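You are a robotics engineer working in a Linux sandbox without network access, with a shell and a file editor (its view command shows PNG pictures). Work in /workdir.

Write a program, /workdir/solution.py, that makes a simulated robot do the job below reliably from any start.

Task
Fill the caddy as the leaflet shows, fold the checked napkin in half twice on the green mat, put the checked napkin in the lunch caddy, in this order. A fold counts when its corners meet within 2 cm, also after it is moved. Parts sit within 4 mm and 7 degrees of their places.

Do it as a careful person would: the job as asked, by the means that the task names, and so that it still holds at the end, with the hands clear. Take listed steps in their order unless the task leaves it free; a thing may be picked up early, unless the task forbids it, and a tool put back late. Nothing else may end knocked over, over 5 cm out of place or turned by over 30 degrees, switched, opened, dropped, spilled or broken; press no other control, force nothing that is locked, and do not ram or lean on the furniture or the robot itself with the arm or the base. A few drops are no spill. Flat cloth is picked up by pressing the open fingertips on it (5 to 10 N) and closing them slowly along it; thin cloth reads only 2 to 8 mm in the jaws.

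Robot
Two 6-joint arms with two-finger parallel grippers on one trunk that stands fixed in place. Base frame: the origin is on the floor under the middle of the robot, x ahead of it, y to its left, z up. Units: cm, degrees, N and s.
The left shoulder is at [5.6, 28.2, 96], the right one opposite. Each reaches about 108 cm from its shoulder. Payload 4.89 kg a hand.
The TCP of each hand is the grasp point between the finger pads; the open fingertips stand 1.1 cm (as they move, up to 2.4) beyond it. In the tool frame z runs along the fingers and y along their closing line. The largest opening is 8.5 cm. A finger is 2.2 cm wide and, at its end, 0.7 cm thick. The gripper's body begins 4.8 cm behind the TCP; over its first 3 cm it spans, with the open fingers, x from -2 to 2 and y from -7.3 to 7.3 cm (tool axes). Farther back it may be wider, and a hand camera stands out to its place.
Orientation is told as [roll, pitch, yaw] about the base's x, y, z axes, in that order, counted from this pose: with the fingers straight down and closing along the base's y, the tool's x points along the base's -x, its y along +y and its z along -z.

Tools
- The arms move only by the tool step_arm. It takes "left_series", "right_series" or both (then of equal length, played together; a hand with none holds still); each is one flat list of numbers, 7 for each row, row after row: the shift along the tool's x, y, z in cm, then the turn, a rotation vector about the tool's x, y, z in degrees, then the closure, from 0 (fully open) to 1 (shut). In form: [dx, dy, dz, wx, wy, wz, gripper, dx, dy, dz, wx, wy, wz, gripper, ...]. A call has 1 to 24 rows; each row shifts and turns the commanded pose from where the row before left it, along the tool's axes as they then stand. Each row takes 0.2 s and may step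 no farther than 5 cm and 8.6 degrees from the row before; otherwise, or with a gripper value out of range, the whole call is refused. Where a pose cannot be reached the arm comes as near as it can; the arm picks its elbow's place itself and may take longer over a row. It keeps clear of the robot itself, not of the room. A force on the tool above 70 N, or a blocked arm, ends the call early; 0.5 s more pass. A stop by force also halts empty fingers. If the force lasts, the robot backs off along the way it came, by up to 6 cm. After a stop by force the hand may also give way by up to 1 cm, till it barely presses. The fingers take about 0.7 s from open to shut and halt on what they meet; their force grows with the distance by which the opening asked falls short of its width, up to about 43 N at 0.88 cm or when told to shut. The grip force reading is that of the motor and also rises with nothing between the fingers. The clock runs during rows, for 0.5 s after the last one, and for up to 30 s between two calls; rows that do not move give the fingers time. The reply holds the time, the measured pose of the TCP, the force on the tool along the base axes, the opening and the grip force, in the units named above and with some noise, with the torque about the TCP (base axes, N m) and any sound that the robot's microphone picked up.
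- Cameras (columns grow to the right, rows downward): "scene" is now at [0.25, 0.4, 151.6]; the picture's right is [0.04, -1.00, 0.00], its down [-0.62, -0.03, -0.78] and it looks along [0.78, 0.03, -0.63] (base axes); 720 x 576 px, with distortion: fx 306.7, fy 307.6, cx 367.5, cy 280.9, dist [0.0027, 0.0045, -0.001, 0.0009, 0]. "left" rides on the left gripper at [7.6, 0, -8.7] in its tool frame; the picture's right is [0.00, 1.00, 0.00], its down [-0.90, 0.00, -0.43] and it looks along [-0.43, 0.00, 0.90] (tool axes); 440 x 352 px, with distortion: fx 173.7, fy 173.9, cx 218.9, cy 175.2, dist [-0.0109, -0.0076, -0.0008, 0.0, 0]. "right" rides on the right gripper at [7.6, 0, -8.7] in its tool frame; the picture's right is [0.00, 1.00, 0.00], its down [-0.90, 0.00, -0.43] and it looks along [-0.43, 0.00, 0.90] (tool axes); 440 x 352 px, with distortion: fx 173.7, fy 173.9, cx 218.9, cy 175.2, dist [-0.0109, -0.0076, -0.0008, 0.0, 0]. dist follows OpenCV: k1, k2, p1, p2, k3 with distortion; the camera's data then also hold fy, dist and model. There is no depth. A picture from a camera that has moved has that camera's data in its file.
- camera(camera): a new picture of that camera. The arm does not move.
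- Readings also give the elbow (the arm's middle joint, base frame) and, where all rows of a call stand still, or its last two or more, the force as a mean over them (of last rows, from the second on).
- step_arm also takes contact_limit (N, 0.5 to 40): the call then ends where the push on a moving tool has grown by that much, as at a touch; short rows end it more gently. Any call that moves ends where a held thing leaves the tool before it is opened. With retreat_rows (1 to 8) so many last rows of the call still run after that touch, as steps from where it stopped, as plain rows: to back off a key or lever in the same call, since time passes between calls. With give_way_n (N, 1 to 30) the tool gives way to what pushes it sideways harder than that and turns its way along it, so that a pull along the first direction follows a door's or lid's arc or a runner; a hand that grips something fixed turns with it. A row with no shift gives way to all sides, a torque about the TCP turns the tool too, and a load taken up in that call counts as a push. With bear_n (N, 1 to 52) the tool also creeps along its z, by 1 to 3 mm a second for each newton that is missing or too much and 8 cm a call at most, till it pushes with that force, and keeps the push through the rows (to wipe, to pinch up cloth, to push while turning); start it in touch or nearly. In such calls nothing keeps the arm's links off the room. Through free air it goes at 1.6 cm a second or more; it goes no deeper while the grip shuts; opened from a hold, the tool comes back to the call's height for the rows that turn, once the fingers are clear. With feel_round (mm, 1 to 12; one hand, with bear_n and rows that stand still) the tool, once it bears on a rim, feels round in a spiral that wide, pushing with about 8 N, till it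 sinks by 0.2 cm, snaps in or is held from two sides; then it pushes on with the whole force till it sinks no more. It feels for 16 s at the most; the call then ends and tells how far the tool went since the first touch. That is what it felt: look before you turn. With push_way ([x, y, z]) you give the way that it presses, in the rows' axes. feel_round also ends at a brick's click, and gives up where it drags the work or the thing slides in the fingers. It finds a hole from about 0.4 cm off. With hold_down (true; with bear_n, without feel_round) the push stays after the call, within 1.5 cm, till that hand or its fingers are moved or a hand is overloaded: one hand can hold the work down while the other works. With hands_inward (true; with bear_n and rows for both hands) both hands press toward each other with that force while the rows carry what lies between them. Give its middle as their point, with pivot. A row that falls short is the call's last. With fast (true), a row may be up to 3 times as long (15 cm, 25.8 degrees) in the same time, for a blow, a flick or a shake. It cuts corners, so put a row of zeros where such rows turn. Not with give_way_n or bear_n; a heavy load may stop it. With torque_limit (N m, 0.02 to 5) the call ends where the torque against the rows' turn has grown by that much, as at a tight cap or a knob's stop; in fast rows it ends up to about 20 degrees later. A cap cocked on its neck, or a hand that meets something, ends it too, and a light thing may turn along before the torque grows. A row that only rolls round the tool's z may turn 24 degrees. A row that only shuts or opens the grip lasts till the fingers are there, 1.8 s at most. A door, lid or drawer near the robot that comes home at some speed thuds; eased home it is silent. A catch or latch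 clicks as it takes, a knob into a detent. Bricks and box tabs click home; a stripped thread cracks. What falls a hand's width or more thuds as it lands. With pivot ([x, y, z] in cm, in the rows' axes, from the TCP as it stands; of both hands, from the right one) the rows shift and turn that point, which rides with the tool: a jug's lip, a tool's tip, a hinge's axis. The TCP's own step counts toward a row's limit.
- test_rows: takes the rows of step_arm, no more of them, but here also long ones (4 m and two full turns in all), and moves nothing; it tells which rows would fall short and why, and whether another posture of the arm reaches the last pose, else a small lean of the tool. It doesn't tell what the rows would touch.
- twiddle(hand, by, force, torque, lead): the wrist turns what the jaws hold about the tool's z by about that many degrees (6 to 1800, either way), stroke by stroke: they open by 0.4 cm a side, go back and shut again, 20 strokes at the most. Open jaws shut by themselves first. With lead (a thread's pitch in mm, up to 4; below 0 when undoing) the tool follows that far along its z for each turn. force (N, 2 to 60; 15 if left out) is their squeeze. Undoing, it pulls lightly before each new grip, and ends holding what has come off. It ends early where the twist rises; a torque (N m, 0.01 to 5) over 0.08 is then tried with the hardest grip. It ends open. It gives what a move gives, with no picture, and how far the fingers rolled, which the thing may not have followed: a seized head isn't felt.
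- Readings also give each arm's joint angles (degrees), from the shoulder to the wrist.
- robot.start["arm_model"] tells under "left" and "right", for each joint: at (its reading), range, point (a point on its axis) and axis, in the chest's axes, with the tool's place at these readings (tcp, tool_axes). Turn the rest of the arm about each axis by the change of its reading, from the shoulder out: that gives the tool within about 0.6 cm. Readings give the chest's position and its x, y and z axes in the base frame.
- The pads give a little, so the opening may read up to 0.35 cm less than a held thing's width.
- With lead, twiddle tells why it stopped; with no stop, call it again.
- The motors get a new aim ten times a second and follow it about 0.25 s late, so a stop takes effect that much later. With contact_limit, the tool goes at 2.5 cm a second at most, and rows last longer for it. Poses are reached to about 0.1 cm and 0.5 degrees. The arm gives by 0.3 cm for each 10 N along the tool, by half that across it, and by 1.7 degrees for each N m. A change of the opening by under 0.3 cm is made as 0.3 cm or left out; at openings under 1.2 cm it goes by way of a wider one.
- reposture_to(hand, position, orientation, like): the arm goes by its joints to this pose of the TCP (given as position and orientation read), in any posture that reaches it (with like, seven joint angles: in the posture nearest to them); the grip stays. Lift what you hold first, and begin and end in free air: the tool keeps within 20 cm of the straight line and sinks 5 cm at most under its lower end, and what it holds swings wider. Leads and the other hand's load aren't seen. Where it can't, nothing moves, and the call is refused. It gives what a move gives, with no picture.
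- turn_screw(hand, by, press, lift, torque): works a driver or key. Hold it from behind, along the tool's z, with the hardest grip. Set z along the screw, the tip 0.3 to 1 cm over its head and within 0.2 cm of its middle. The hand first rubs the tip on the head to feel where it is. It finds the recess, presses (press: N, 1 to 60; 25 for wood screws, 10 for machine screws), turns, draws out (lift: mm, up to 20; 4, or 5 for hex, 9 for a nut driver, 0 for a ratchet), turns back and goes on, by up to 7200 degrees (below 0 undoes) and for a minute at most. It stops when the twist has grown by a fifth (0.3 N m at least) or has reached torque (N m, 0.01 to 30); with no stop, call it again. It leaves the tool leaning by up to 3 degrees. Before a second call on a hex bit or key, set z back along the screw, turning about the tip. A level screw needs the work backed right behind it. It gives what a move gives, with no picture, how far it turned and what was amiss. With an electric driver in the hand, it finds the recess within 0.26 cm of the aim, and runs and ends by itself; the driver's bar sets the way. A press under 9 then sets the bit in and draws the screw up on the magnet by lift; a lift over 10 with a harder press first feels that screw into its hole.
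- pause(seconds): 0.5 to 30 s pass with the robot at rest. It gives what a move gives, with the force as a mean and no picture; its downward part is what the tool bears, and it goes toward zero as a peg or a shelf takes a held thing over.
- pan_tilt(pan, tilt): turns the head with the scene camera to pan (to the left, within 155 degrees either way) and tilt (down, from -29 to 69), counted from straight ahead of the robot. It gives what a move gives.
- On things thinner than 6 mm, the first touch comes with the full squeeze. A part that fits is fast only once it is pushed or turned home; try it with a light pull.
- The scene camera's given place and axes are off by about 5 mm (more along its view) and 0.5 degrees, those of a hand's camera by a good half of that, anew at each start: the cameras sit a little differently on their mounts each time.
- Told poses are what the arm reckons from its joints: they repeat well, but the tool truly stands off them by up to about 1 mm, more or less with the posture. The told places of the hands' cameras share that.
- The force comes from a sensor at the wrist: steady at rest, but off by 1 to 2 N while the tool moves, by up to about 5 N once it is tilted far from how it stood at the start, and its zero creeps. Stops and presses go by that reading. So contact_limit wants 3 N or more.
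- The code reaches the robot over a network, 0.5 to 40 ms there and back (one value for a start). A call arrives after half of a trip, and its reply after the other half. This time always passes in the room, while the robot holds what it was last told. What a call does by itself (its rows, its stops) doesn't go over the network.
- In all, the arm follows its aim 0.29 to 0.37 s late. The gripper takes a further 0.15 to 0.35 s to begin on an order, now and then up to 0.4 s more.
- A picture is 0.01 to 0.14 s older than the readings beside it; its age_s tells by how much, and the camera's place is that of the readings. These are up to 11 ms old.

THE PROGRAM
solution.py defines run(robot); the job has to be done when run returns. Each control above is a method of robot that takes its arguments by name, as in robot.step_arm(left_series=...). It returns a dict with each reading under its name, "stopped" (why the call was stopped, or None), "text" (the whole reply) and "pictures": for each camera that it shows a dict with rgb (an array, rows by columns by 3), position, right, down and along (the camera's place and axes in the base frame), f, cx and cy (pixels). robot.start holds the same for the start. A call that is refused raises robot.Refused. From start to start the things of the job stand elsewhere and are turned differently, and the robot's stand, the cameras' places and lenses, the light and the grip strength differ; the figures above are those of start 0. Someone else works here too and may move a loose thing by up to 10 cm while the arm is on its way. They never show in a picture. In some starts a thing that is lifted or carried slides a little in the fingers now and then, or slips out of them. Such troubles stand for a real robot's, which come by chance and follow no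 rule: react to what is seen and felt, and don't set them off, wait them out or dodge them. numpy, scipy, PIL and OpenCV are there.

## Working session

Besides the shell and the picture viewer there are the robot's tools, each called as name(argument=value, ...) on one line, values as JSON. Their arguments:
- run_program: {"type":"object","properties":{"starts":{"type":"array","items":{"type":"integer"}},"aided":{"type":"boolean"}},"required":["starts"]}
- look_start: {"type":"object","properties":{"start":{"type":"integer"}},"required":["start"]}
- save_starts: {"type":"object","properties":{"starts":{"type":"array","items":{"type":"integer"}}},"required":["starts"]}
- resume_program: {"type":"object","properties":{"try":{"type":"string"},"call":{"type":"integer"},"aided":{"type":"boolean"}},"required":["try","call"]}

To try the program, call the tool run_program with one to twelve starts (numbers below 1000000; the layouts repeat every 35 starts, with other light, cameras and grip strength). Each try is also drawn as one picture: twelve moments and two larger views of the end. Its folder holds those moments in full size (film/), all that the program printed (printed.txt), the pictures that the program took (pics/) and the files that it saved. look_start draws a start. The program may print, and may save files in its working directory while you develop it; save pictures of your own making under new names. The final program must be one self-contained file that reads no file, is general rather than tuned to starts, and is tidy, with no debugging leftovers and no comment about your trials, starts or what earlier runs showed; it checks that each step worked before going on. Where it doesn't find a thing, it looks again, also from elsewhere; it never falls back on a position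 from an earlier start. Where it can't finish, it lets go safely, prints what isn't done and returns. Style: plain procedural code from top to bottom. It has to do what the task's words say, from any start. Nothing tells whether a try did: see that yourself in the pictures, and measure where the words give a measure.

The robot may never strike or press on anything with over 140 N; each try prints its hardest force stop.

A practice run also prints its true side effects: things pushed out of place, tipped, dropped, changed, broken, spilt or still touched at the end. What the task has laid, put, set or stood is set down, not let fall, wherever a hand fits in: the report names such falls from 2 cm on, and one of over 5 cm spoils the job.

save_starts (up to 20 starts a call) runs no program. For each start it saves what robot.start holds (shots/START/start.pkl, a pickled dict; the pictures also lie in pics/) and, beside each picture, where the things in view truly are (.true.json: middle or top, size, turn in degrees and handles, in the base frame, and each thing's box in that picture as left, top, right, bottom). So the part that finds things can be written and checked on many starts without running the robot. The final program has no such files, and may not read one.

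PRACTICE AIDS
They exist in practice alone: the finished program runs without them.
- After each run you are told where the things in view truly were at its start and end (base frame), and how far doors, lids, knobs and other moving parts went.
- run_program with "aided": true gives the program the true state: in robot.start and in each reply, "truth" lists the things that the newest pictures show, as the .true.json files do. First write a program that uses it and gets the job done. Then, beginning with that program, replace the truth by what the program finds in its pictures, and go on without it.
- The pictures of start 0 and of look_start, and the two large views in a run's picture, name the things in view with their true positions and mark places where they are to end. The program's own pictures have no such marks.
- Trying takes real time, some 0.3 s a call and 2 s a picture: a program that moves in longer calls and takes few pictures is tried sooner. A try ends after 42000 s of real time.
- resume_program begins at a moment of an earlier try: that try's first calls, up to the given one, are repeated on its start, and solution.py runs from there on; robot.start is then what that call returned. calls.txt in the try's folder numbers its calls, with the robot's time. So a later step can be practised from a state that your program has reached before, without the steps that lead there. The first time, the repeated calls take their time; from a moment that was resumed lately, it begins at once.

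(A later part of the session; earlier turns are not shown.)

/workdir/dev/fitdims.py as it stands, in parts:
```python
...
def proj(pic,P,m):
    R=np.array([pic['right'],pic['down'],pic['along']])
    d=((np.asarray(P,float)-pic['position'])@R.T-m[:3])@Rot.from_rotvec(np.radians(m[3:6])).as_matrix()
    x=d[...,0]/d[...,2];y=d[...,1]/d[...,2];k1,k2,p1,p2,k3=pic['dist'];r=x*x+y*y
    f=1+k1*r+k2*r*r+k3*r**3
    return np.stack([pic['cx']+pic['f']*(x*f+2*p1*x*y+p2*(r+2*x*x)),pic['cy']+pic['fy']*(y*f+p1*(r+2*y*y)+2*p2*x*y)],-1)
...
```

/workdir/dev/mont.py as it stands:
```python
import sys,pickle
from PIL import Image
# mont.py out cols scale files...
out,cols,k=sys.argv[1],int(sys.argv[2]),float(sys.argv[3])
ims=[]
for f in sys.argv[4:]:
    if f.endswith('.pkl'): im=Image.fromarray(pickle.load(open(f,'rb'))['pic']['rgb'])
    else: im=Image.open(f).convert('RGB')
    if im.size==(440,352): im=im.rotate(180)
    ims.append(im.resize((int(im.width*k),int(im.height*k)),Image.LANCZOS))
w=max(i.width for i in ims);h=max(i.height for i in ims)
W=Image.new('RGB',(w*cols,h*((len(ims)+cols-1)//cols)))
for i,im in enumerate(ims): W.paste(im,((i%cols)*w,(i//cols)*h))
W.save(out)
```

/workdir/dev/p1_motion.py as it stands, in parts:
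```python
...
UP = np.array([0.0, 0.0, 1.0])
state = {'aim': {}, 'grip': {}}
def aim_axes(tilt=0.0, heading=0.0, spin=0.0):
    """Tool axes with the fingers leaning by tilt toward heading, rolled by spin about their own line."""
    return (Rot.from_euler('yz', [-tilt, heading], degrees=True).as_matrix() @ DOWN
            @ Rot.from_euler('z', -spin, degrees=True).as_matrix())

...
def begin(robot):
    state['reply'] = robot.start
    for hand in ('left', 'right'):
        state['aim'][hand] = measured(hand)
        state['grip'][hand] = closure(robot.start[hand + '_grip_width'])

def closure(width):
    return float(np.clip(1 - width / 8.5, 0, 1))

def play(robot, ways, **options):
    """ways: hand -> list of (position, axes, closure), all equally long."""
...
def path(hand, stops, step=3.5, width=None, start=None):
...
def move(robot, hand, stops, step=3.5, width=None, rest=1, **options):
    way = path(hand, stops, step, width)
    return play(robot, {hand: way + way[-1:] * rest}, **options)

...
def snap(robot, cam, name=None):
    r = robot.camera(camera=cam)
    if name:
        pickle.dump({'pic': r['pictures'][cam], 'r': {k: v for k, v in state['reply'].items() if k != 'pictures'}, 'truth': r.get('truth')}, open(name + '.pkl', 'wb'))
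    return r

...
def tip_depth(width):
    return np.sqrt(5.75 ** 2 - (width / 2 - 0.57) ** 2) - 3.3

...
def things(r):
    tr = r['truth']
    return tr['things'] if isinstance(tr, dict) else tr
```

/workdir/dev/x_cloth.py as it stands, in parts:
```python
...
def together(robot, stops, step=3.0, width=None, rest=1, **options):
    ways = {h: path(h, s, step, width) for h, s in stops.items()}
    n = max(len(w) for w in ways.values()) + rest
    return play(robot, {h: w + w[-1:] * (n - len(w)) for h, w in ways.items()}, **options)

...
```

View /workdir/dev/a.png

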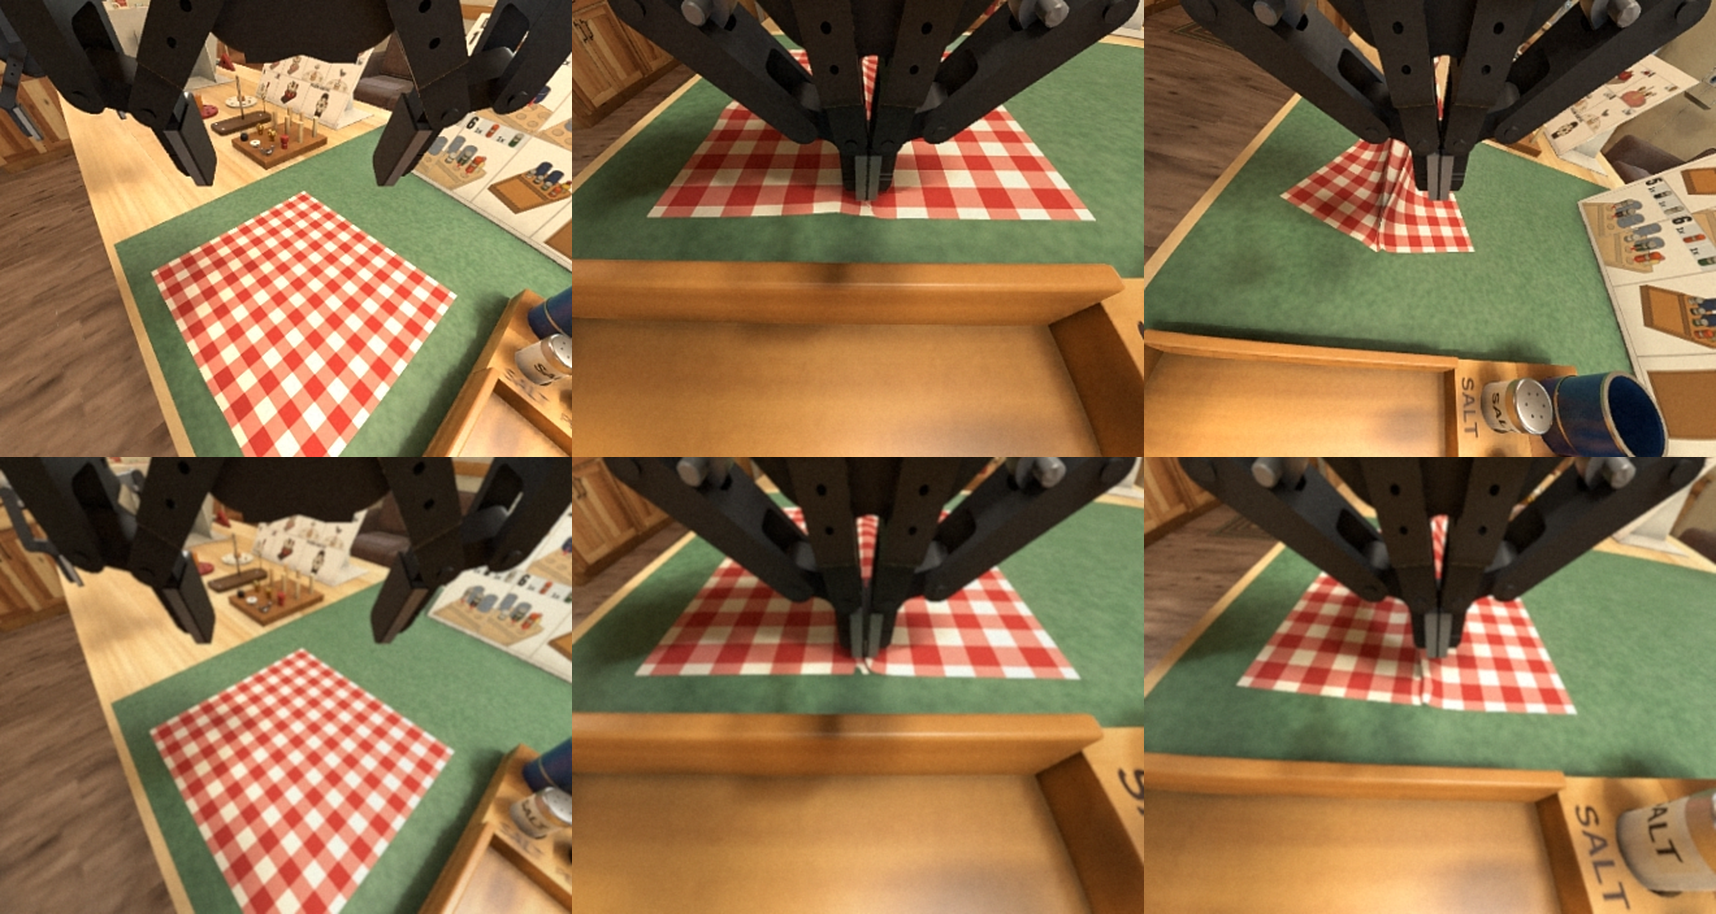

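```bash
cd /workdir; python - <<'E'
import pickle
for s in (4,1):
  for n in ('n2','n3p','n3h'):
    d=pickle.load(open(f'runs/013_start{s}/{n}.pkl','rb'))
    tr=d['truth']; tr=tr['things'] if isinstance(tr,dict) else tr
    for t in tr:
        if t['name']=='checked napkin': print(s,n,t)
E
python - <<'E'
import pickle
from PIL import Image
ims=[]
for f in ['/workdir/runs/013_start4/n3p.pkl','/workdir/runs/013_start4/n3h.pkl','/workdir/runs/013_start1/n3p.pkl','/workdir/runs/013_start1/n3h.pkl']:
    im=Image.fromarray(pickle.load(open(f,'rb'))['pic']['rgb']).rotate(180).crop((130,90,310,210)).resize((900,600),Image.LANCZOS); ims.append(im)
W=Image.new('RGB',(1800,1200))
for i,im in enumerate(ims): W.paste(im,((i%2)*900,(i//2)*600))
W.save('/workdir/dev/a.png')
E
```

```text
4 n2 {'name': 'checked napkin', 'centre': [83.0, 18.1, 74.0], 'corners': [[68.0, 3.2, 74.0], [98.0, 3.2, 74.0], [97.8, 33.2, 74.0], [67.8, 32.9, 74.2]], 'top_z': 74.4, 'own_corners': [[67.8, 32.9, 74.2], [68.0, 3.2, 74.0], [98.0, 3.2, 74.0], [97.8, 33.2, 74.0]], 'lies_open': 1.0}
4 n3p {'name': 'checked napkin', 'centre': [83.0, 18.1, 74.1], 'corners': [[70.9, 3.1, 74.0], [95.5, 3.1, 74.0], [95.6, 33.1, 74.0], [70.5, 33.0, 74.2]], 'top_z': 75.3, 'own_corners': [[70.5, 33.0, 74.2], [70.9, 3.1, 74.0], [95.5, 3.1, 74.0], [95.6, 33.1, 74.0]], 'lies_open': 0.84}
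4 n3h {'name': 'checked napkin', 'centre': [82.9, 23.5, 78.7], 'corners': [[94.8, 11.9, 74.0], [90.8, 30.3, 76.5], [78.9, 36.3, 78.3], [70.0, 13.9, 74.0]], 'top_z': 89.6, 'own_corners': [[83.0, 37.7, 77.8], [70.0, 13.9, 74.0], [94.8, 11.9, 74.0], [83.2, 36.6, 77.5]], 'lies_open': 0.52}
1 n2 {'name': 'checked napkin', 'centre': [78.0, 18.0, 74.0], 'corners': [[63.1, 2.9, 74.0], [93.1, 3.0, 74.0], [93.0, 33.1, 74.0], [63.0, 32.8, 74.2]], 'top_z': 74.4, 'own_corners': [[63.0, 32.8, 74.2], [63.1, 2.9, 74.0], [93.1, 3.0, 74.0], [93.0, 33.1, 74.0]], 'lies_open': 1.0}
1 n3p {'name': 'checked napkin', 'centre': [78.0, 18.0, 74.1], 'corners': [[65.6, 3.0, 74.0], [90.2, 2.8, 74.0], [90.7, 32.8, 74.0], [65.4, 33.0, 74.2]], 'top_z': 75.2, 'own_corners': [[65.4, 33.0, 74.2], [65.6, 3.0, 74.0], [90.2, 2.8, 74.0], [90.7, 32.8, 74.0]], 'lies_open': 0.87}
1 n3h {'name': 'checked napkin', 'centre': [78.0, 18.9, 74.9], 'corners': [[90.4, 4.1, 74.0], [89.3, 34.0, 74.0], [67.0, 34.6, 74.1], [65.0, 4.7, 74.0]], 'top_z': 80.0, 'own_corners': [[67.0, 34.6, 74.1], [65.0, 4.7, 74.0], [90.4, 4.1, 74.0], [89.3, 34.0, 74.0]], 'lies_open': 0.82}
```

View /workdir/dev/a.png

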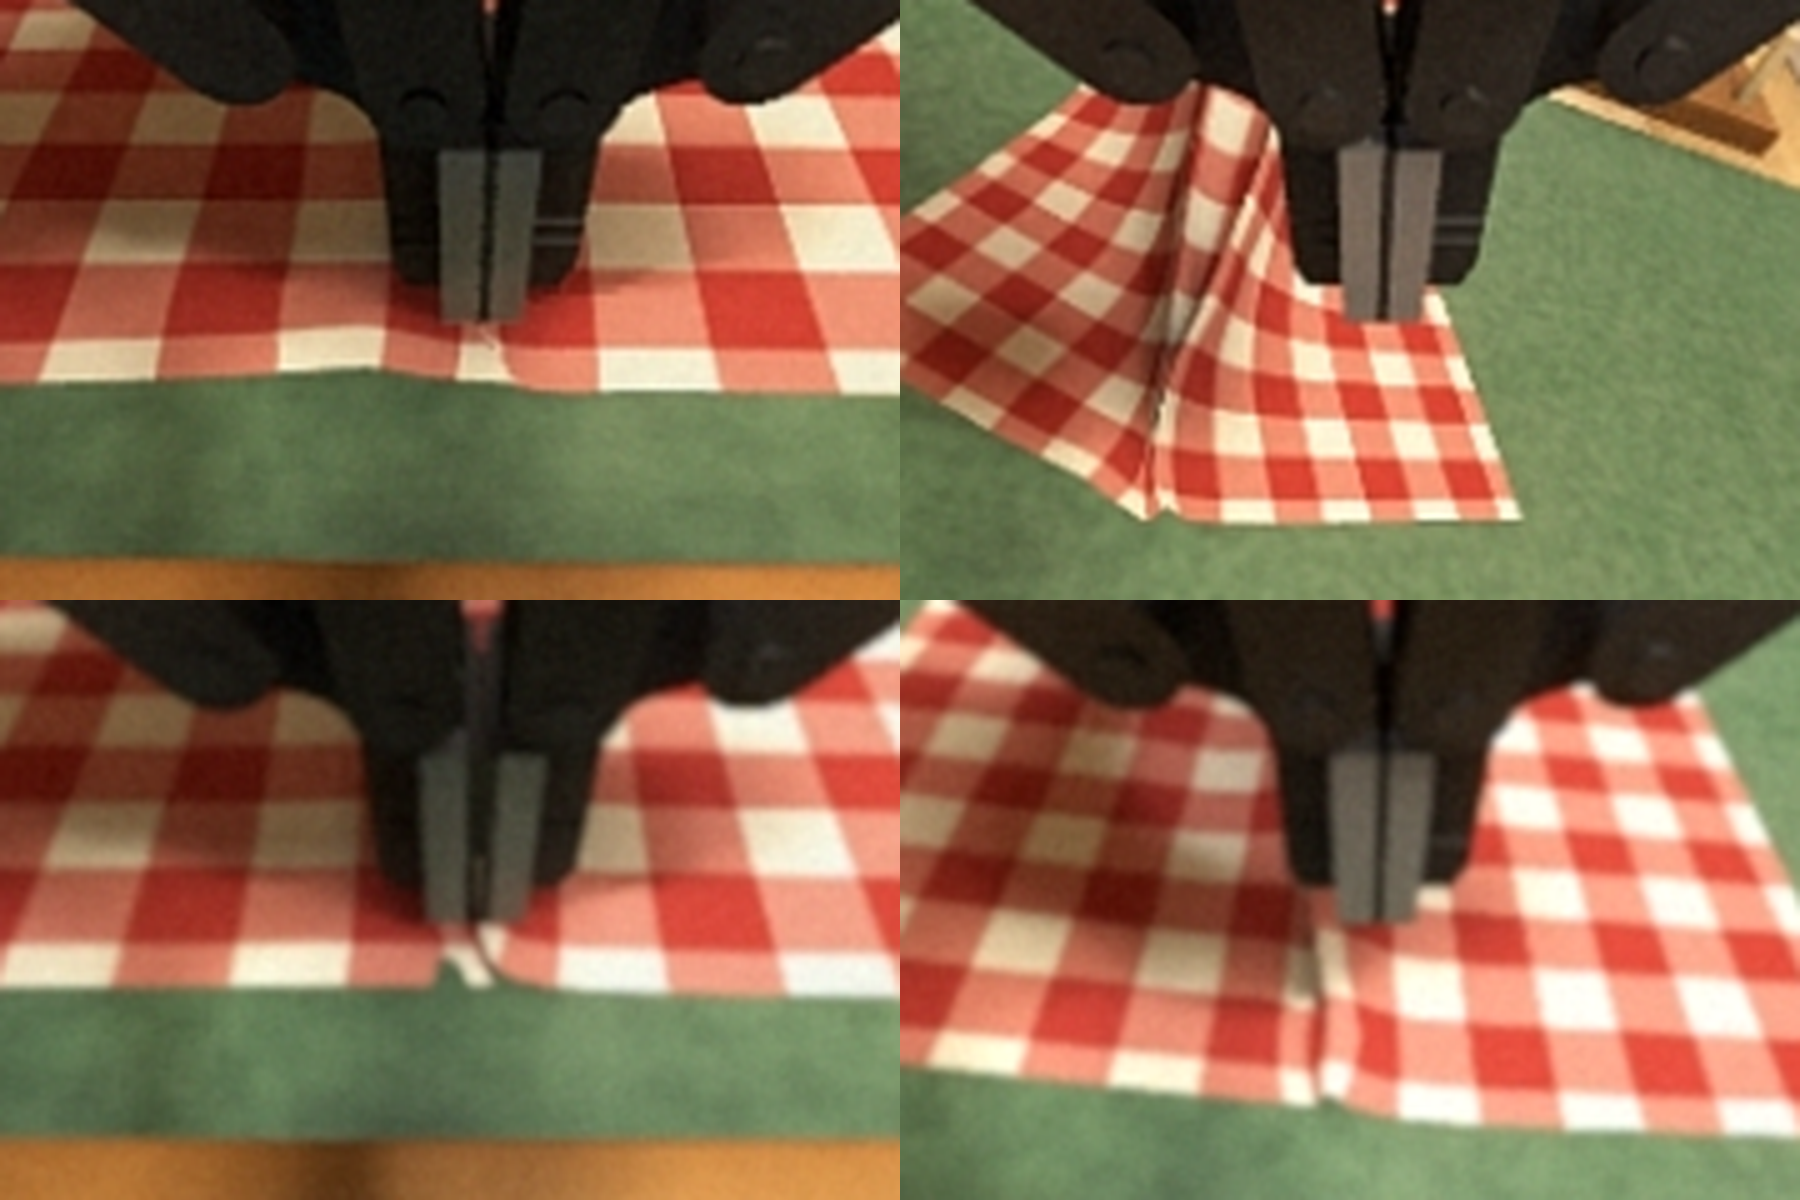

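```bash
cd /workdir; sed -n 155,176p runs/013_start4/calls.txt | tr '\n' ';'; echo; sed -n 155,176p runs/013_start1/calls.txt | tr '\n' ';'
cat > dev/x_pinch.py <<'E'

def truth_napkin(robot):
    for t in things(snap(robot, 'scene')):
        if t['name'] == 'checked napkin': return np.array(t['own_corners']), t

def press(robot, widths, force):
    play(robot, {h: [(*state['aim'][h], closure(w)) for w in widths] for h in ('left', 'right')}, bear_n=force)
    return [state['reply'][h + '_grip_width'] for h in ('left', 'right')]

def run(robot):
    begin(robot)
    trials = TRIALS
    for k, (tilt, W, force, rows, inset, shift) in enumerate(trials):
        c, t = truth_napkin(robot)
        ml, mr = (c[0] + c[3])[:2] / 2, (c[1] + c[2])[:2] / 2
        u = (ml - mr) / np.linalg.norm(ml - mr); v = np.array([u[1], -u[0]])
        hd = np.degrees(np.arctan2(u[1], u[0]))
        A = {'left': aim_axes(tilt, hd - 180), 'right': aim_axes(tilt, hd)}
        xy = {'left': ml - inset * u + shift * v, 'right': mr + inset * u + shift * v}
        low = 1.1 * np.sin(np.radians(tilt))
        at = lambda h, z: (np.r_[xy[h], 74 + z + low] - A[h][:, 2] * tip_depth(W), A[h])
        if k == 0:
            move(robot, 'right', [at('right', 6)], width=W); move(robot, 'left', [at('left', 6)], width=W)
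        together(robot, {h: [at(h, 2), at(h, 0.35)] for h in A}, width=W, step=2)
        w = press(robot, [W] * 4 + list(np.linspace(W, 1.4, rows + 1)[1:]) + [0, 0], force)
        st = state['reply']['stopped']
        c2, t2 = truth_napkin(robot)
        snap(robot, 'right', f'r{k}'); snap(robot, 'left', f'l{k}')
        d = lambda c, i, j: round(float(np.linalg.norm(c[i] - c[j])), 1)
        print(k, (tilt, W, force, rows, inset, shift), 'before', d(c, 0, 3), d(c, 1, 2), t['top_z'], 'W', w, 'after', d(c2, 0, 3), d(c2, 1, 2), t2['top_z'], 'shift', np.round((c2 - c)[:, :2] @ v, 1), st and st[:60])
        press(robot, [1.5] + list(np.linspace(1.5, W + 1.5, 6)), force)
        together(robot, {h: [(state['aim'][h][0] + UP * 2, None)] for h in A})
E
cat > dev/mk.sh <<'E'
#!/bin/bash
cd /workdir; cat "$@" > solution.py; python -m py_compile solution.py
E
chmod +x dev/mk.sh
cat > dev/t.py <<'E'
TRIALS = [(0,4.5,7,5,1.8,0),(0,3.2,7,4,1.8,0),(0,3.2,7,4,1.8,0.6),(0,4.5,7,5,1.8,0.6),(0,4.5,10,10,1.8,0),(0,3.2,5,8,3,0),(12,3.2,7,4,3,0),(12,4.5,7,5,3,0),(6,4.5,7,5,1.8,0),(12,4.5,10,10,1.8,0)]
E
dev/mk.sh dev/p1_motion.py dev/x_cloth.py dev/t.py dev/x_pinch.py
```

```text
155 207.5 s camera;156 209.9 s step_arm;157 213.2 s step_arm;158 213.2 s camera;159 215.6 s step_arm;160 217.8 s step_arm;161 217.8 s camera;162 221.0 s step_arm;163 225.1 s step_arm;164 228.3 s step_arm;165 228.3 s camera;166 230.3 s step_arm;167 232.4 s step_arm;168 234.0 s step_arm;169 236.1 s step_arm;170 237.8 s step_arm;171 239.8 s step_arm;172 244.3 s step_arm;173 244.3 s camera;174 247.3 s step_arm;175 247.3 s camera;176 249.4 s step_arm;
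155 212.8 s camera;156 215.1 s step_arm;157 218.3 s step_arm;158 218.3 s camera;159 220.8 s step_arm;160 223.0 s step_arm;161 223.0 s camera;162 226.7 s step_arm;163 230.7 s step_arm;164 234.0 s step_arm;165 234.0 s camera;166 236.1 s step_arm;167 237.9 s step_arm;168 239.6 s step_arm;169 241.3 s step_arm;170 243.0 s step_arm;171 245.1 s step_arm;172 250.0 s step_arm;173 250.0 s camera;174 251.2 s step_arm;175 251.3 s camera;176 253.9 s step_arm;
```

resume_program(try="runs/013_start4", call=164, aided=true)

```text
start 4: the program ran to its end; ended at 396 s after 82 calls; force stops 0; side effects: none; picture: runs/014_start4/film.png
truly, at the start (base frame, cm): salt shaker middle [71.6, 4.7, 77.3], turned -63.0 degrees; pepper shaker middle [94.0, 5.6, 77.3], turned -121.0 degrees; dill shaker middle [83.7, 11.2, 77.3], turned -90.0 degrees; match safe middle [79.6, -38.7, 77.8], turned -93.0 degrees; oil bottle middle [87.8, -32.4, 78.8], turned -62.0 degrees; enamel cup middle [74.0, 15.4, 76.5], turned -94.0 degrees; enamel cup middle [81.5, 4.0, 76.5], turned -78.0 degrees; enamel cup middle [72.0, -32.6, 76.5], turned -108.0 degrees; enamel cup middle [86.0, -39.5, 76.5], turned -90.0 degrees; checked napkin middle [97.0, 28.9, 74.0], its own corners [[82.0, 43.8, 74.2], [82.0, 14.0, 74.0], [112.0, 13.9, 74.0], [112.0, 44.0, 74.0]], 100% lying open; green mat top [107.5, -1.5, 74.0], turned -90.0 degrees; lunch caddy top [79.2, -13.0, 74.6], turned -90.0 degrees; lunch caddy middle [85.5, -13.0, 76.0], turned -90.0 degrees
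truly, at the end (base frame, cm): dill shaker middle [93.4, -15.6, 77.9], turned -89.0 degrees; match safe middle [93.5, -21.1, 78.4], turned -94.0 degrees; enamel cup middle [99.5, -5.6, 77.1], turned -94.0 degrees; checked napkin middle [83.5, 17.7, 74.2], its own corners [[75.5, 35.1, 74.3], [68.4, 6.3, 74.0], [90.9, 0.1, 74.1], [98.8, 29.1, 74.0]], 81% lying open; lunch caddy top [79.2, -13.0, 74.6], turned -90.0 degrees; lunch caddy middle [85.5, -13.0, 76.0], turned -90.0 degrees; parts holder middle [106.5, 52.0, 75.6], turned -90.0 degrees
0 (0, 4.5, 7, 5, 1.8, 0) before 30.0 30.0 74.4 W [0.2, 0.08] after 25.2 24.9 75.4 shift [ 2.6  2.5 -2.6 -2.2] None
1 (0, 3.2, 7, 4, 1.8, 0) before 27.5 26.3 75.5 W [0.15, 0.15] after 24.4 23.4 75.4 shift [ 1.6  1.5 -1.4 -1.5] None
2 (0, 3.2, 7, 4, 1.8, 0.6) before 27.8 25.2 75.2 W [0.15, 0.15] after 24.5 22.2 75.5 shift [ 1.8  1.4 -1.5 -1.4] None
3 (0, 4.5, 7, 5, 1.8, 0.6) before 27.2 24.5 75.1 W [0.15, 0.15] after 22.8 19.7 76.0 shift [ 2.3  2.5 -2.3 -2.1] None
4 (0, 4.5, 10, 10, 1.8, 0) before 26.2 24.0 75.1 W [0.15, 0.15] after 21.9 19.8 76.2 shift [ 2.2  2.1 -2.1 -2.1] None
5 (0, 3.2, 5, 8, 3, 0) before 25.7 23.6 75.4 W [0.15, 0.15] after 22.7 20.6 75.5 shift [ 1.7  1.5 -1.5 -1.3] None
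6 (12, 3.2, 7, 4, 3, 0) before 25.2 23.7 75.7 W [0.15, 0.15] after 22.3 21.8 75.7 shift [ 1.6  0.8 -1.1 -1.2] None
7 (12, 4.5, 7, 5, 3, 0) before 25.1 23.7 75.7 W [0.15, 0.15] after 21.5 20.1 76.2 shift [ 2.   1.6 -2.  -1.6] None
8 (6, 4.5, 7, 5, 1.8, 0) before 24.7 24.0 75.4 W [0.15, 0.15] after 20.7 21.4 75.9 shift [ 2.1  1.6 -1.  -1.9] None
9 (12, 4.5, 10, 10, 1.8, 0) before 24.3 23.5 75.1 W [0.15, 0.15] after 21.2 21.0 75.8 shift [ 1.3  1.8 -0.7 -1.8] None
```

```bash
cd /workdir; cat > dev/zoom.py <<'E'
import sys,pickle
from PIL import Image
# zoom.py out cols x0 y0 x1 y1 k files
out,cols=sys.argv[1],int(sys.argv[2]);box=tuple(map(int,sys.argv[3:7]));k=float(sys.argv[7])
ims=[]
for f in sys.argv[8:]:
    im=Image.fromarray(pickle.load(open(f,'rb'))['pic']['rgb']) if f.endswith('.pkl') else Image.open(f).convert('RGB')
    if im.size==(440,352): im=im.rotate(180)
    im=im.crop(box); ims.append(im.resize((int(im.width*k),int(im.height*k)),Image.LANCZOS))
w,h=ims[0].size
W=Image.new('RGB',(w*cols,h*((len(ims)+cols-1)//cols)))
for i,im in enumerate(ims): W.paste(im,((i%cols)*w,(i//cols)*h))
W.save(out)
E
R=runs/014_start4; python dev/zoom.py dev/a.png 4 170 110 270 190 4.2 $R/l0.pkl $R/r0.pkl $R/l1.pkl $R/r1.pkl $R/l2.pkl $R/r2.pkl $R/l3.pkl $R/r3.pkl $R/l5.pkl $R/r5.pkl $R/l7.pkl $R/r7.pkl
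```

```text
(no output)
```

View /workdir/dev/a.png

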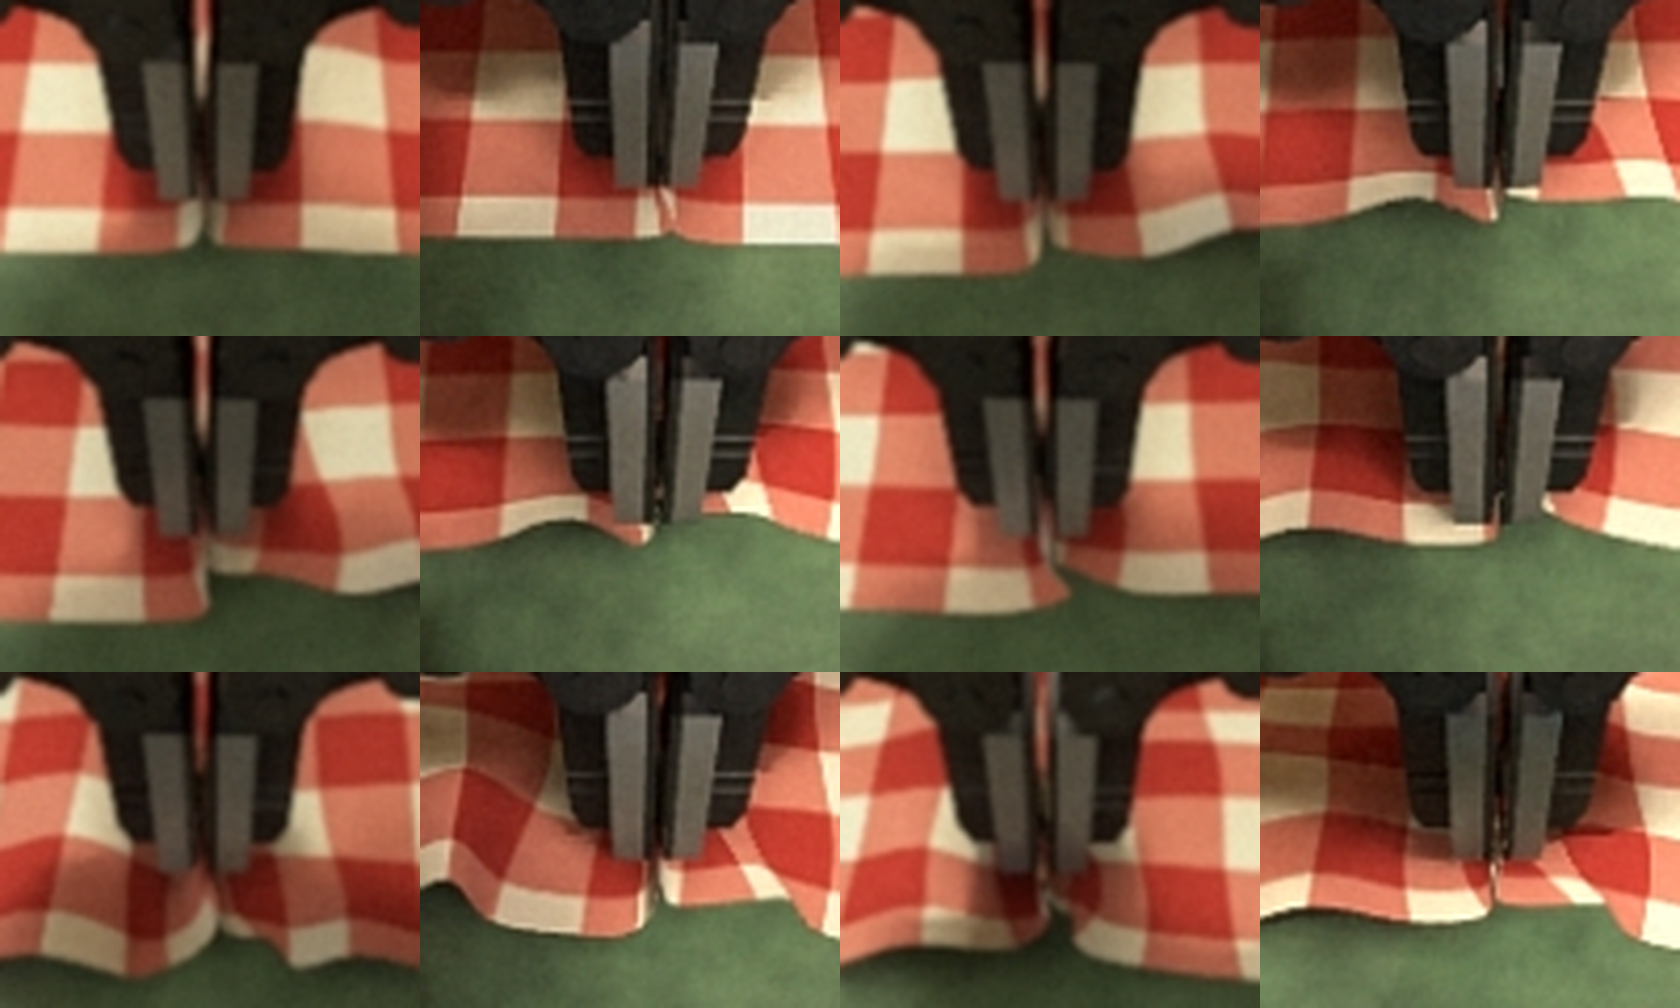

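```bash
cd /workdir; python dev/mont.py dev/a.png 4 1.0 $(for s in 4 1 11 18; do for v in v0 v5 v7 pre0_0; do echo runs/013_start$s/$v.pkl; done; done)
```

```text
(no output)
```

View /workdir/dev/a.png

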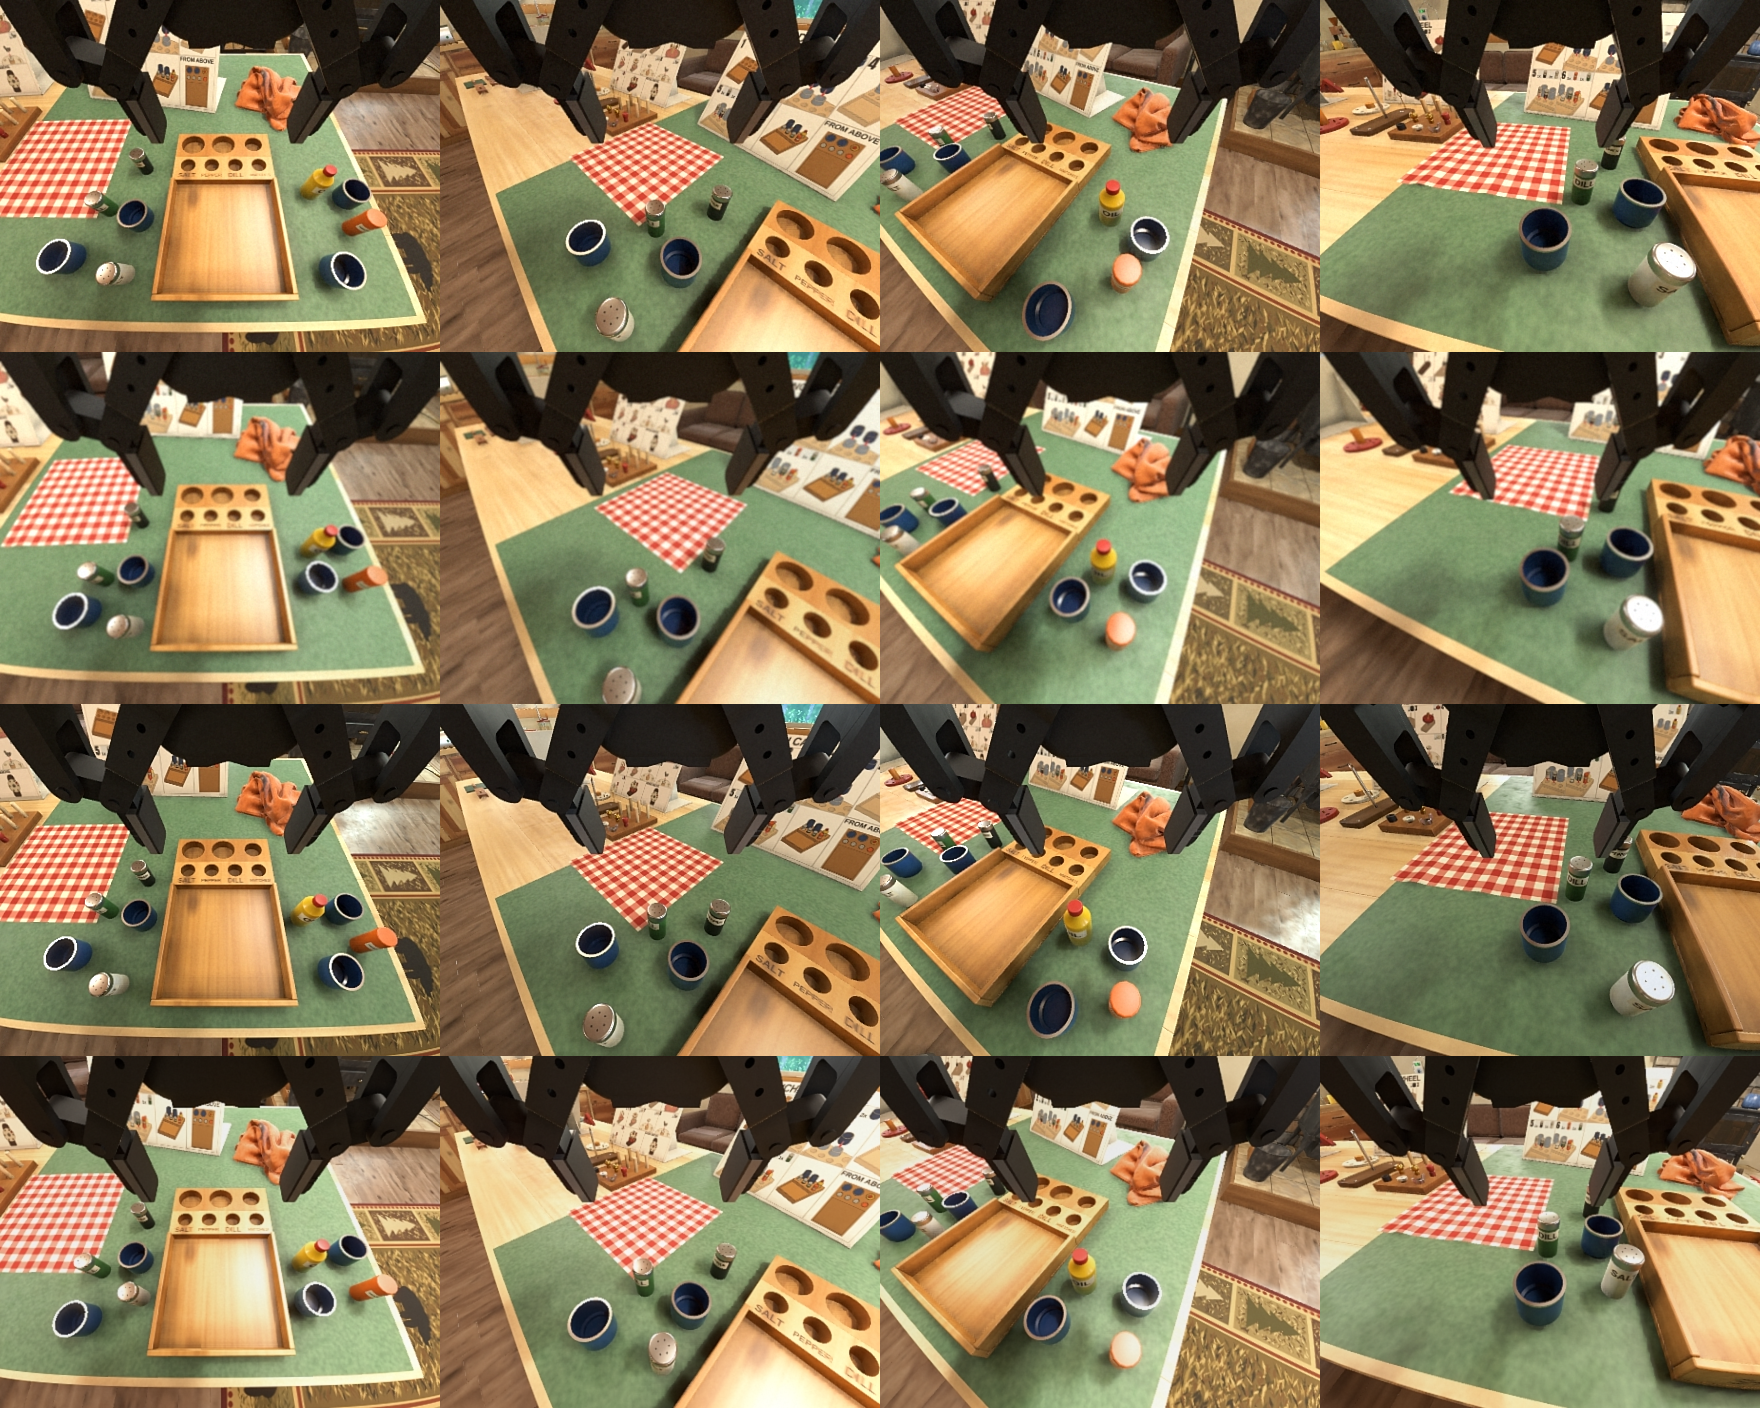

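```bash
cd /workdir; R=runs/013_start4; python dev/zoom.py dev/a.png 5 100 40 340 352 1.45 $R/top0.pkl $R/top3.pkl $R/top4.pkl $R/top6.pkl $R/top8.pkl $R/over0.pkl $R/over3.pkl $R/over4.pkl $R/over6.pkl $R/over8.pkl $R/at0_0.pkl $R/at4_0.pkl $R/at5_0.pkl $R/at7_0.pkl $R/post8.pkl
```

```text
(no output)
```

View /workdir/dev/a.png

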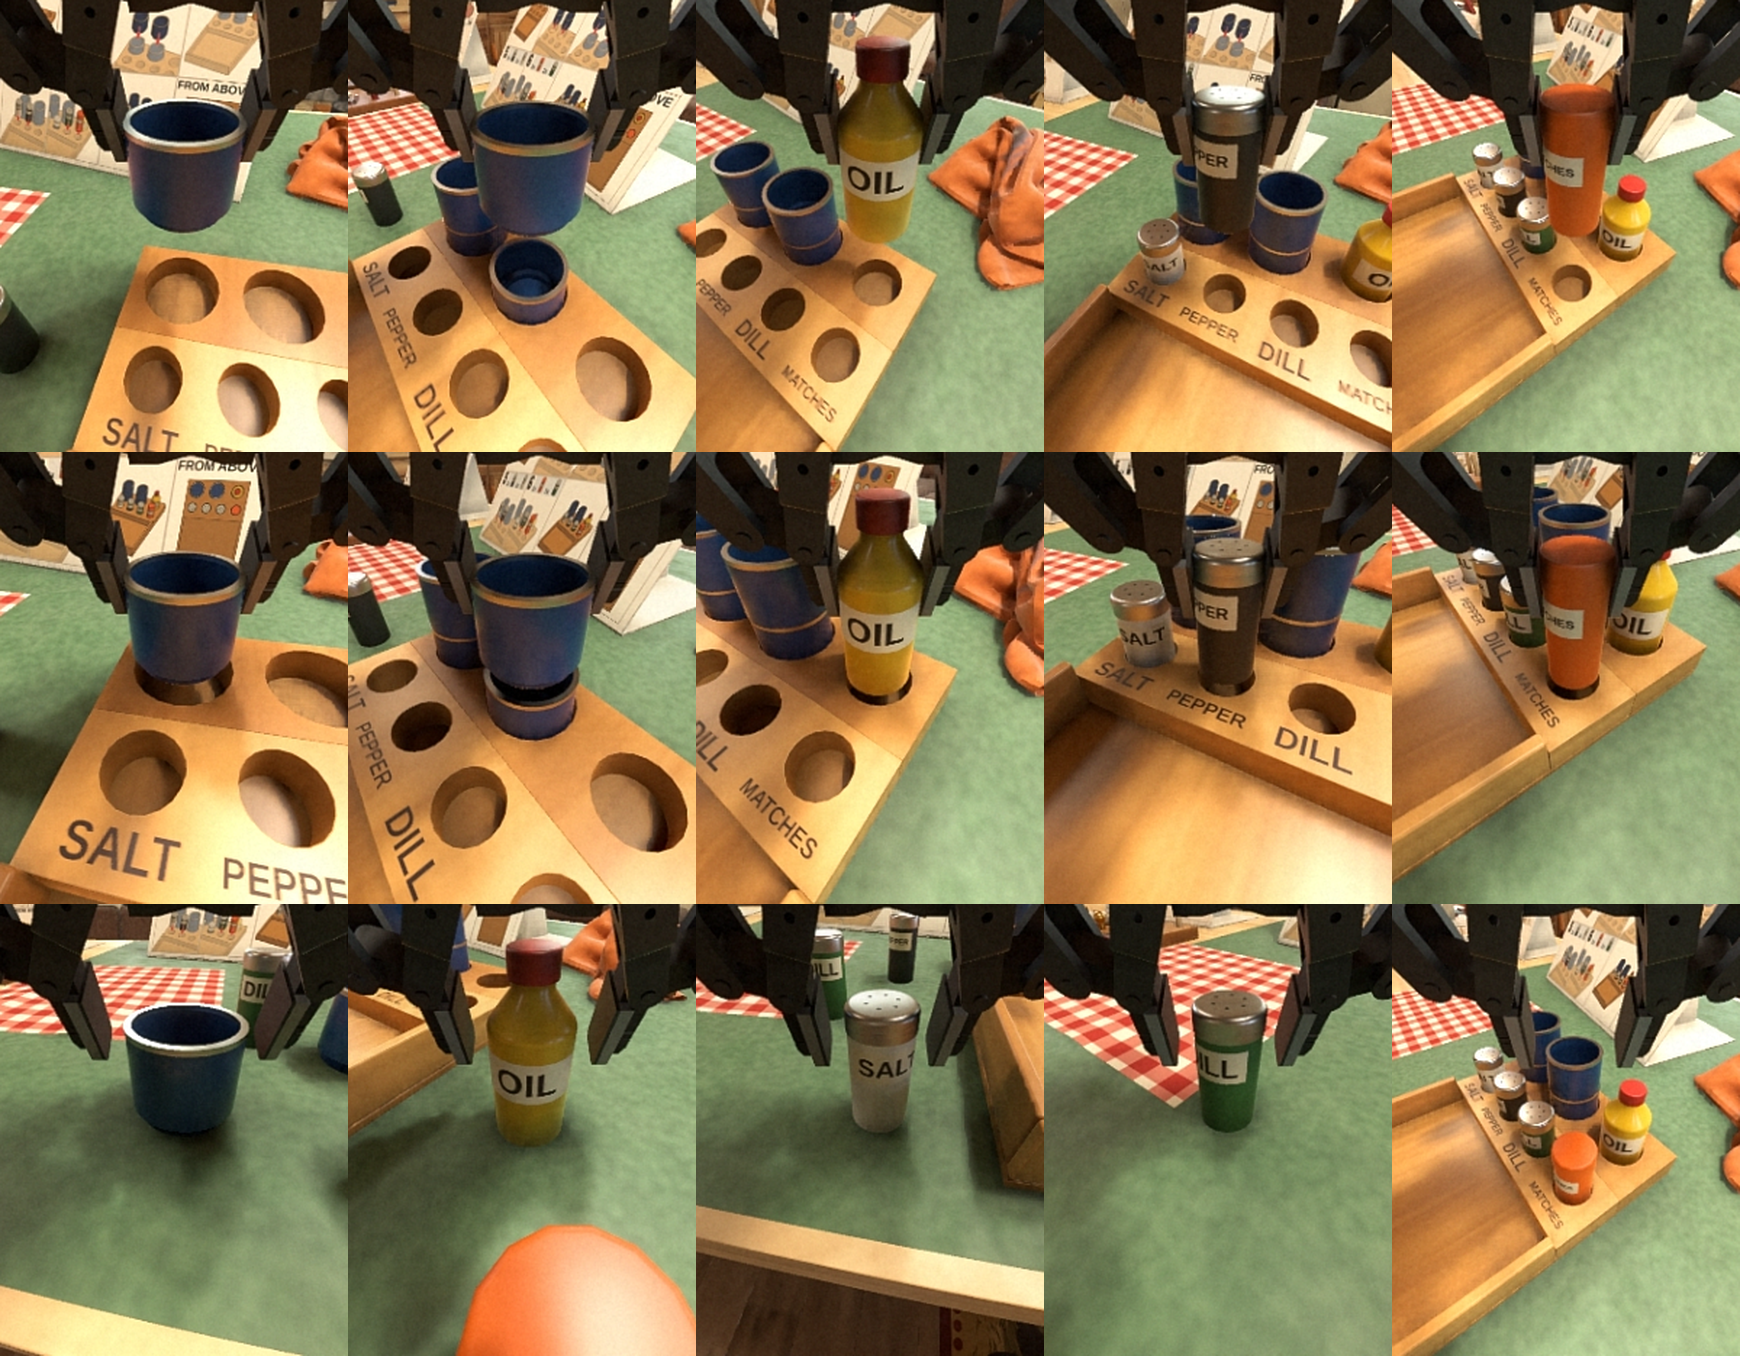

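```bash
cd /workdir; cat > dev/colstat.py <<'E'
import sys,pickle,glob,numpy as np,cv2
sys.path.insert(0,'dev')
from fitdims import proj
import matplotlib; matplotlib.use('Agg'); import matplotlib.pyplot as plt
K={'enamel cup':('cup',2.68,5),'oil bottle':('oil',2,9.7),'salt shaker':('salt',1.56,6.7),'pepper shaker':('pepper',1.56,6.7),'dill shaker':('dill',1.56,6.7),'match safe':('match',1.56,7.6)}
D={}
for f in sorted(glob.glob('runs/013_start*/v[05678].pkl')+glob.glob('runs/013_start*/pre*.pkl')):
    d=pickle.load(open(f,'rb'));pic=d['pic'];tr=d['truth'];tr=tr['things'] if isinstance(tr,dict) else tr
    rgb=cv2.GaussianBlur(pic['rgb'].astype(np.float32),(0,0),0.6)
    g=(rgb[...,1]>rgb[...,0]*1.08)&(rgb[...,1]>rgb[...,2]*1.05)&(rgb[...,1]>50)
    mat=np.median(rgb[g],0)
    if 'v0' in f or 'v5' in f: print(f,mat,g.mean())
    F=np.log((rgb+6)/(mat+6))
    F=np.stack([F[...,0]-F[...,1],F[...,2]-F[...,1],F.mean(2)],-1)
    def add(k,P):
        uv=proj(pic,P,np.zeros(6));ok=(uv[:,0]>2)&(uv[:,0]<437)&(uv[:,1]>2)&(uv[:,1]<195)&((P-pic['position'])@pic['along']>3)
        uv=np.round(uv[ok]).astype(int);D.setdefault(k,[]).append(F[uv[:,1],uv[:,0]])
    D.setdefault('mat',[]).append(F[g][::200])
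    for t in tr:
        if t['name'] in K and abs(t['centre'][2]-74-K[t['name']][2]/2)<0.15:
            k,r,h=K[t['name']];c=np.array(t['centre'][:2]);e=pic['position'][:2]-c;dist=np.linalg.norm(e)
            if dist<8: continue
            a=np.arctan2(e[1],e[0])+np.radians([-35,-12,12,35])
            add(k,np.array([[*(c+r*np.array([np.cos(b),np.sin(b)])),74+z] for b in a for z in (1.2,1.8,2.4)]))
            if k in('salt','pepper','dill'): add('steel',np.array([[*(c+0.8*np.array([np.cos(b),np.sin(b)])),74+6.6] for b in (0,2,4)]))
            if k=='oil': add('red',np.array([[*(c+0.4*np.array([np.cos(b),np.sin(b)])),74+9.7] for b in (0,2,4)]))
            if k=='match': add('matchtop',np.array([[*(c+0.9*np.array([np.cos(b),np.sin(b)])),74+7.6] for b in (0,2,4)]))
            if k=='cup': add('cupin',np.array([[*(c+1.2*np.array([np.cos(b),np.sin(b)])),74+5] for b in (0,2,4)]))
        if t['name']=='lunch caddy' and 'top' in t: add('wood',np.array(t['top'])+np.random.uniform(-8,8,(10,3))*[1,1,0])
fig,ax=plt.subplots(1,2,figsize=(18,9))
for k,v in D.items():
    v=np.concatenate(v);print(k,len(v),np.round(np.percentile(v,[10,50,90],axis=0).T,2).tolist())
    ax[0].plot(v[:,0],v[:,1],'.',ms=3,label=k,color=plt.cm.tab20(list(D).index(k)*3%20));ax[1].plot(v[:,0],v[:,2],'.',ms=3,color=plt.cm.tab20(list(D).index(k)*3%20))
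ax[0].legend(markerscale=6);plt.tight_layout();plt.savefig('dev/a.png',dpi=90)
E
python dev/colstat.py
```

```text
Traceback (most recent call last):
  File "/workdir/dev/colstat.py", line 4, in <module>
    import matplotlib; matplotlib.use('Agg'); import matplotlib.pyplot as plt
    ^^^^^^^^^^^^^^^^^
ModuleNotFoundError: No module named 'matplotlib'
```

```bash
cd /workdir; python - <<'E'
s=open('dev/colstat.py').read()
s=s.replace("import matplotlib; matplotlib.use('Agg'); import matplotlib.pyplot as plt\n","")
s=s[:s.index("fig,ax=")]+'''
im=np.full((800,1600,3),255,np.uint8)
C=[(0,160,0),(200,120,40),(0,0,255),(120,120,255),(0,0,0),(160,160,160),(0,90,60),(255,0,255),(200,200,0),(255,0,0),(255,120,0),(0,200,200)]
for i,(k,v) in enumerate(D.items()):
    v=np.concatenate(v);print(k,len(v),np.round(np.percentile(v,[10,50,90],axis=0).T.astype(float),2).tolist())
    for p in v[::max(1,len(v)//500)]:
        cv2.circle(im,(int(300+p[0]*220),int(400-p[1]*220)),2,C[i],-1);cv2.circle(im,(int(1100+p[0]*220),int(250-p[2]*220)),2,C[i],-1)
    cv2.putText(im,k,(10,20+22*i),0,0.7,C[i],2)
cv2.imwrite('dev/a.png',im[...,::-1])
'''
open('dev/colstat.py','w').write(s)
E
python dev/colstat.py
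```

```text
runs/013_start1/v0.pkl [136.94278 161.78773 116.25268] 0.2554300103305785
runs/013_start1/v5.pkl [117.06757  140.61328  100.318634] 0.23524664256198347
runs/013_start11/v0.pkl [117.68959 138.93797  97.56806] 0.2473334194214876
runs/013_start11/v5.pkl [101.35211 118.828    82.00674] 0.23610537190082645
runs/013_start18/v0.pkl [146.09576 164.78429 120.5612 ] 0.24114798553719008
runs/013_start18/v5.pkl [133.85327 151.52861 108.52611] 0.22849302685950412
runs/013_start4/v0.pkl [129.75728 149.04358 101.8938 ] 0.23871384297520662
runs/013_start4/v5.pkl [115.74258 134.30536  90.81979] 0.21611570247933884
mat 8032 [[-0.02, 0.0, 0.04], [-0.04, 0.0, 0.04], [-0.36, -0.0, 0.15]]
salt 218 [[0.12, 0.21, 0.32], [-0.09, 0.09, 0.15], [-0.52, -0.08, 0.23]]
steel 160 [[0.15, 0.28, 0.37], [0.09, 0.15, 0.29], [-0.08, 0.21, 0.59]]
pepper 267 [[-0.01, 0.06, 0.17], [-0.18, -0.06, 0.02], [-1.65, -1.42, -0.67]]
dill 324 [[-0.28, -0.21, 0.01], [-0.42, -0.33, 0.01], [-1.34, -1.06, -0.55]]
match 185 [[0.21, 0.73, 0.91], [-0.74, -0.43, 0.05], [-1.22, -0.85, -0.04]]
matchtop 39 [[0.3, 0.5, 0.95], [-0.57, -0.04, 0.09], [-0.4, 0.23, 0.33]]
oil 286 [[0.07, 0.22, 0.39], [-1.0, -0.39, -0.07], [-1.06, -0.73, -0.45]]
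red 54 [[0.55, 0.84, 1.22], [0.01, 0.14, 0.22], [-0.53, -0.08, 0.2]]
cup 845 [[-0.25, -0.09, 0.31], [-0.02, 0.23, 0.62], [-1.28, -0.9, -0.24]]
cupin 190 [[-0.3, 0.04, 0.3], [0.32, 0.71, 0.9], [-2.09, -1.43, -0.58]]
wood 284 [[0.21, 0.38, 0.49], [-0.28, -0.1, 0.05], [0.06, 0.32, 0.47]]
```

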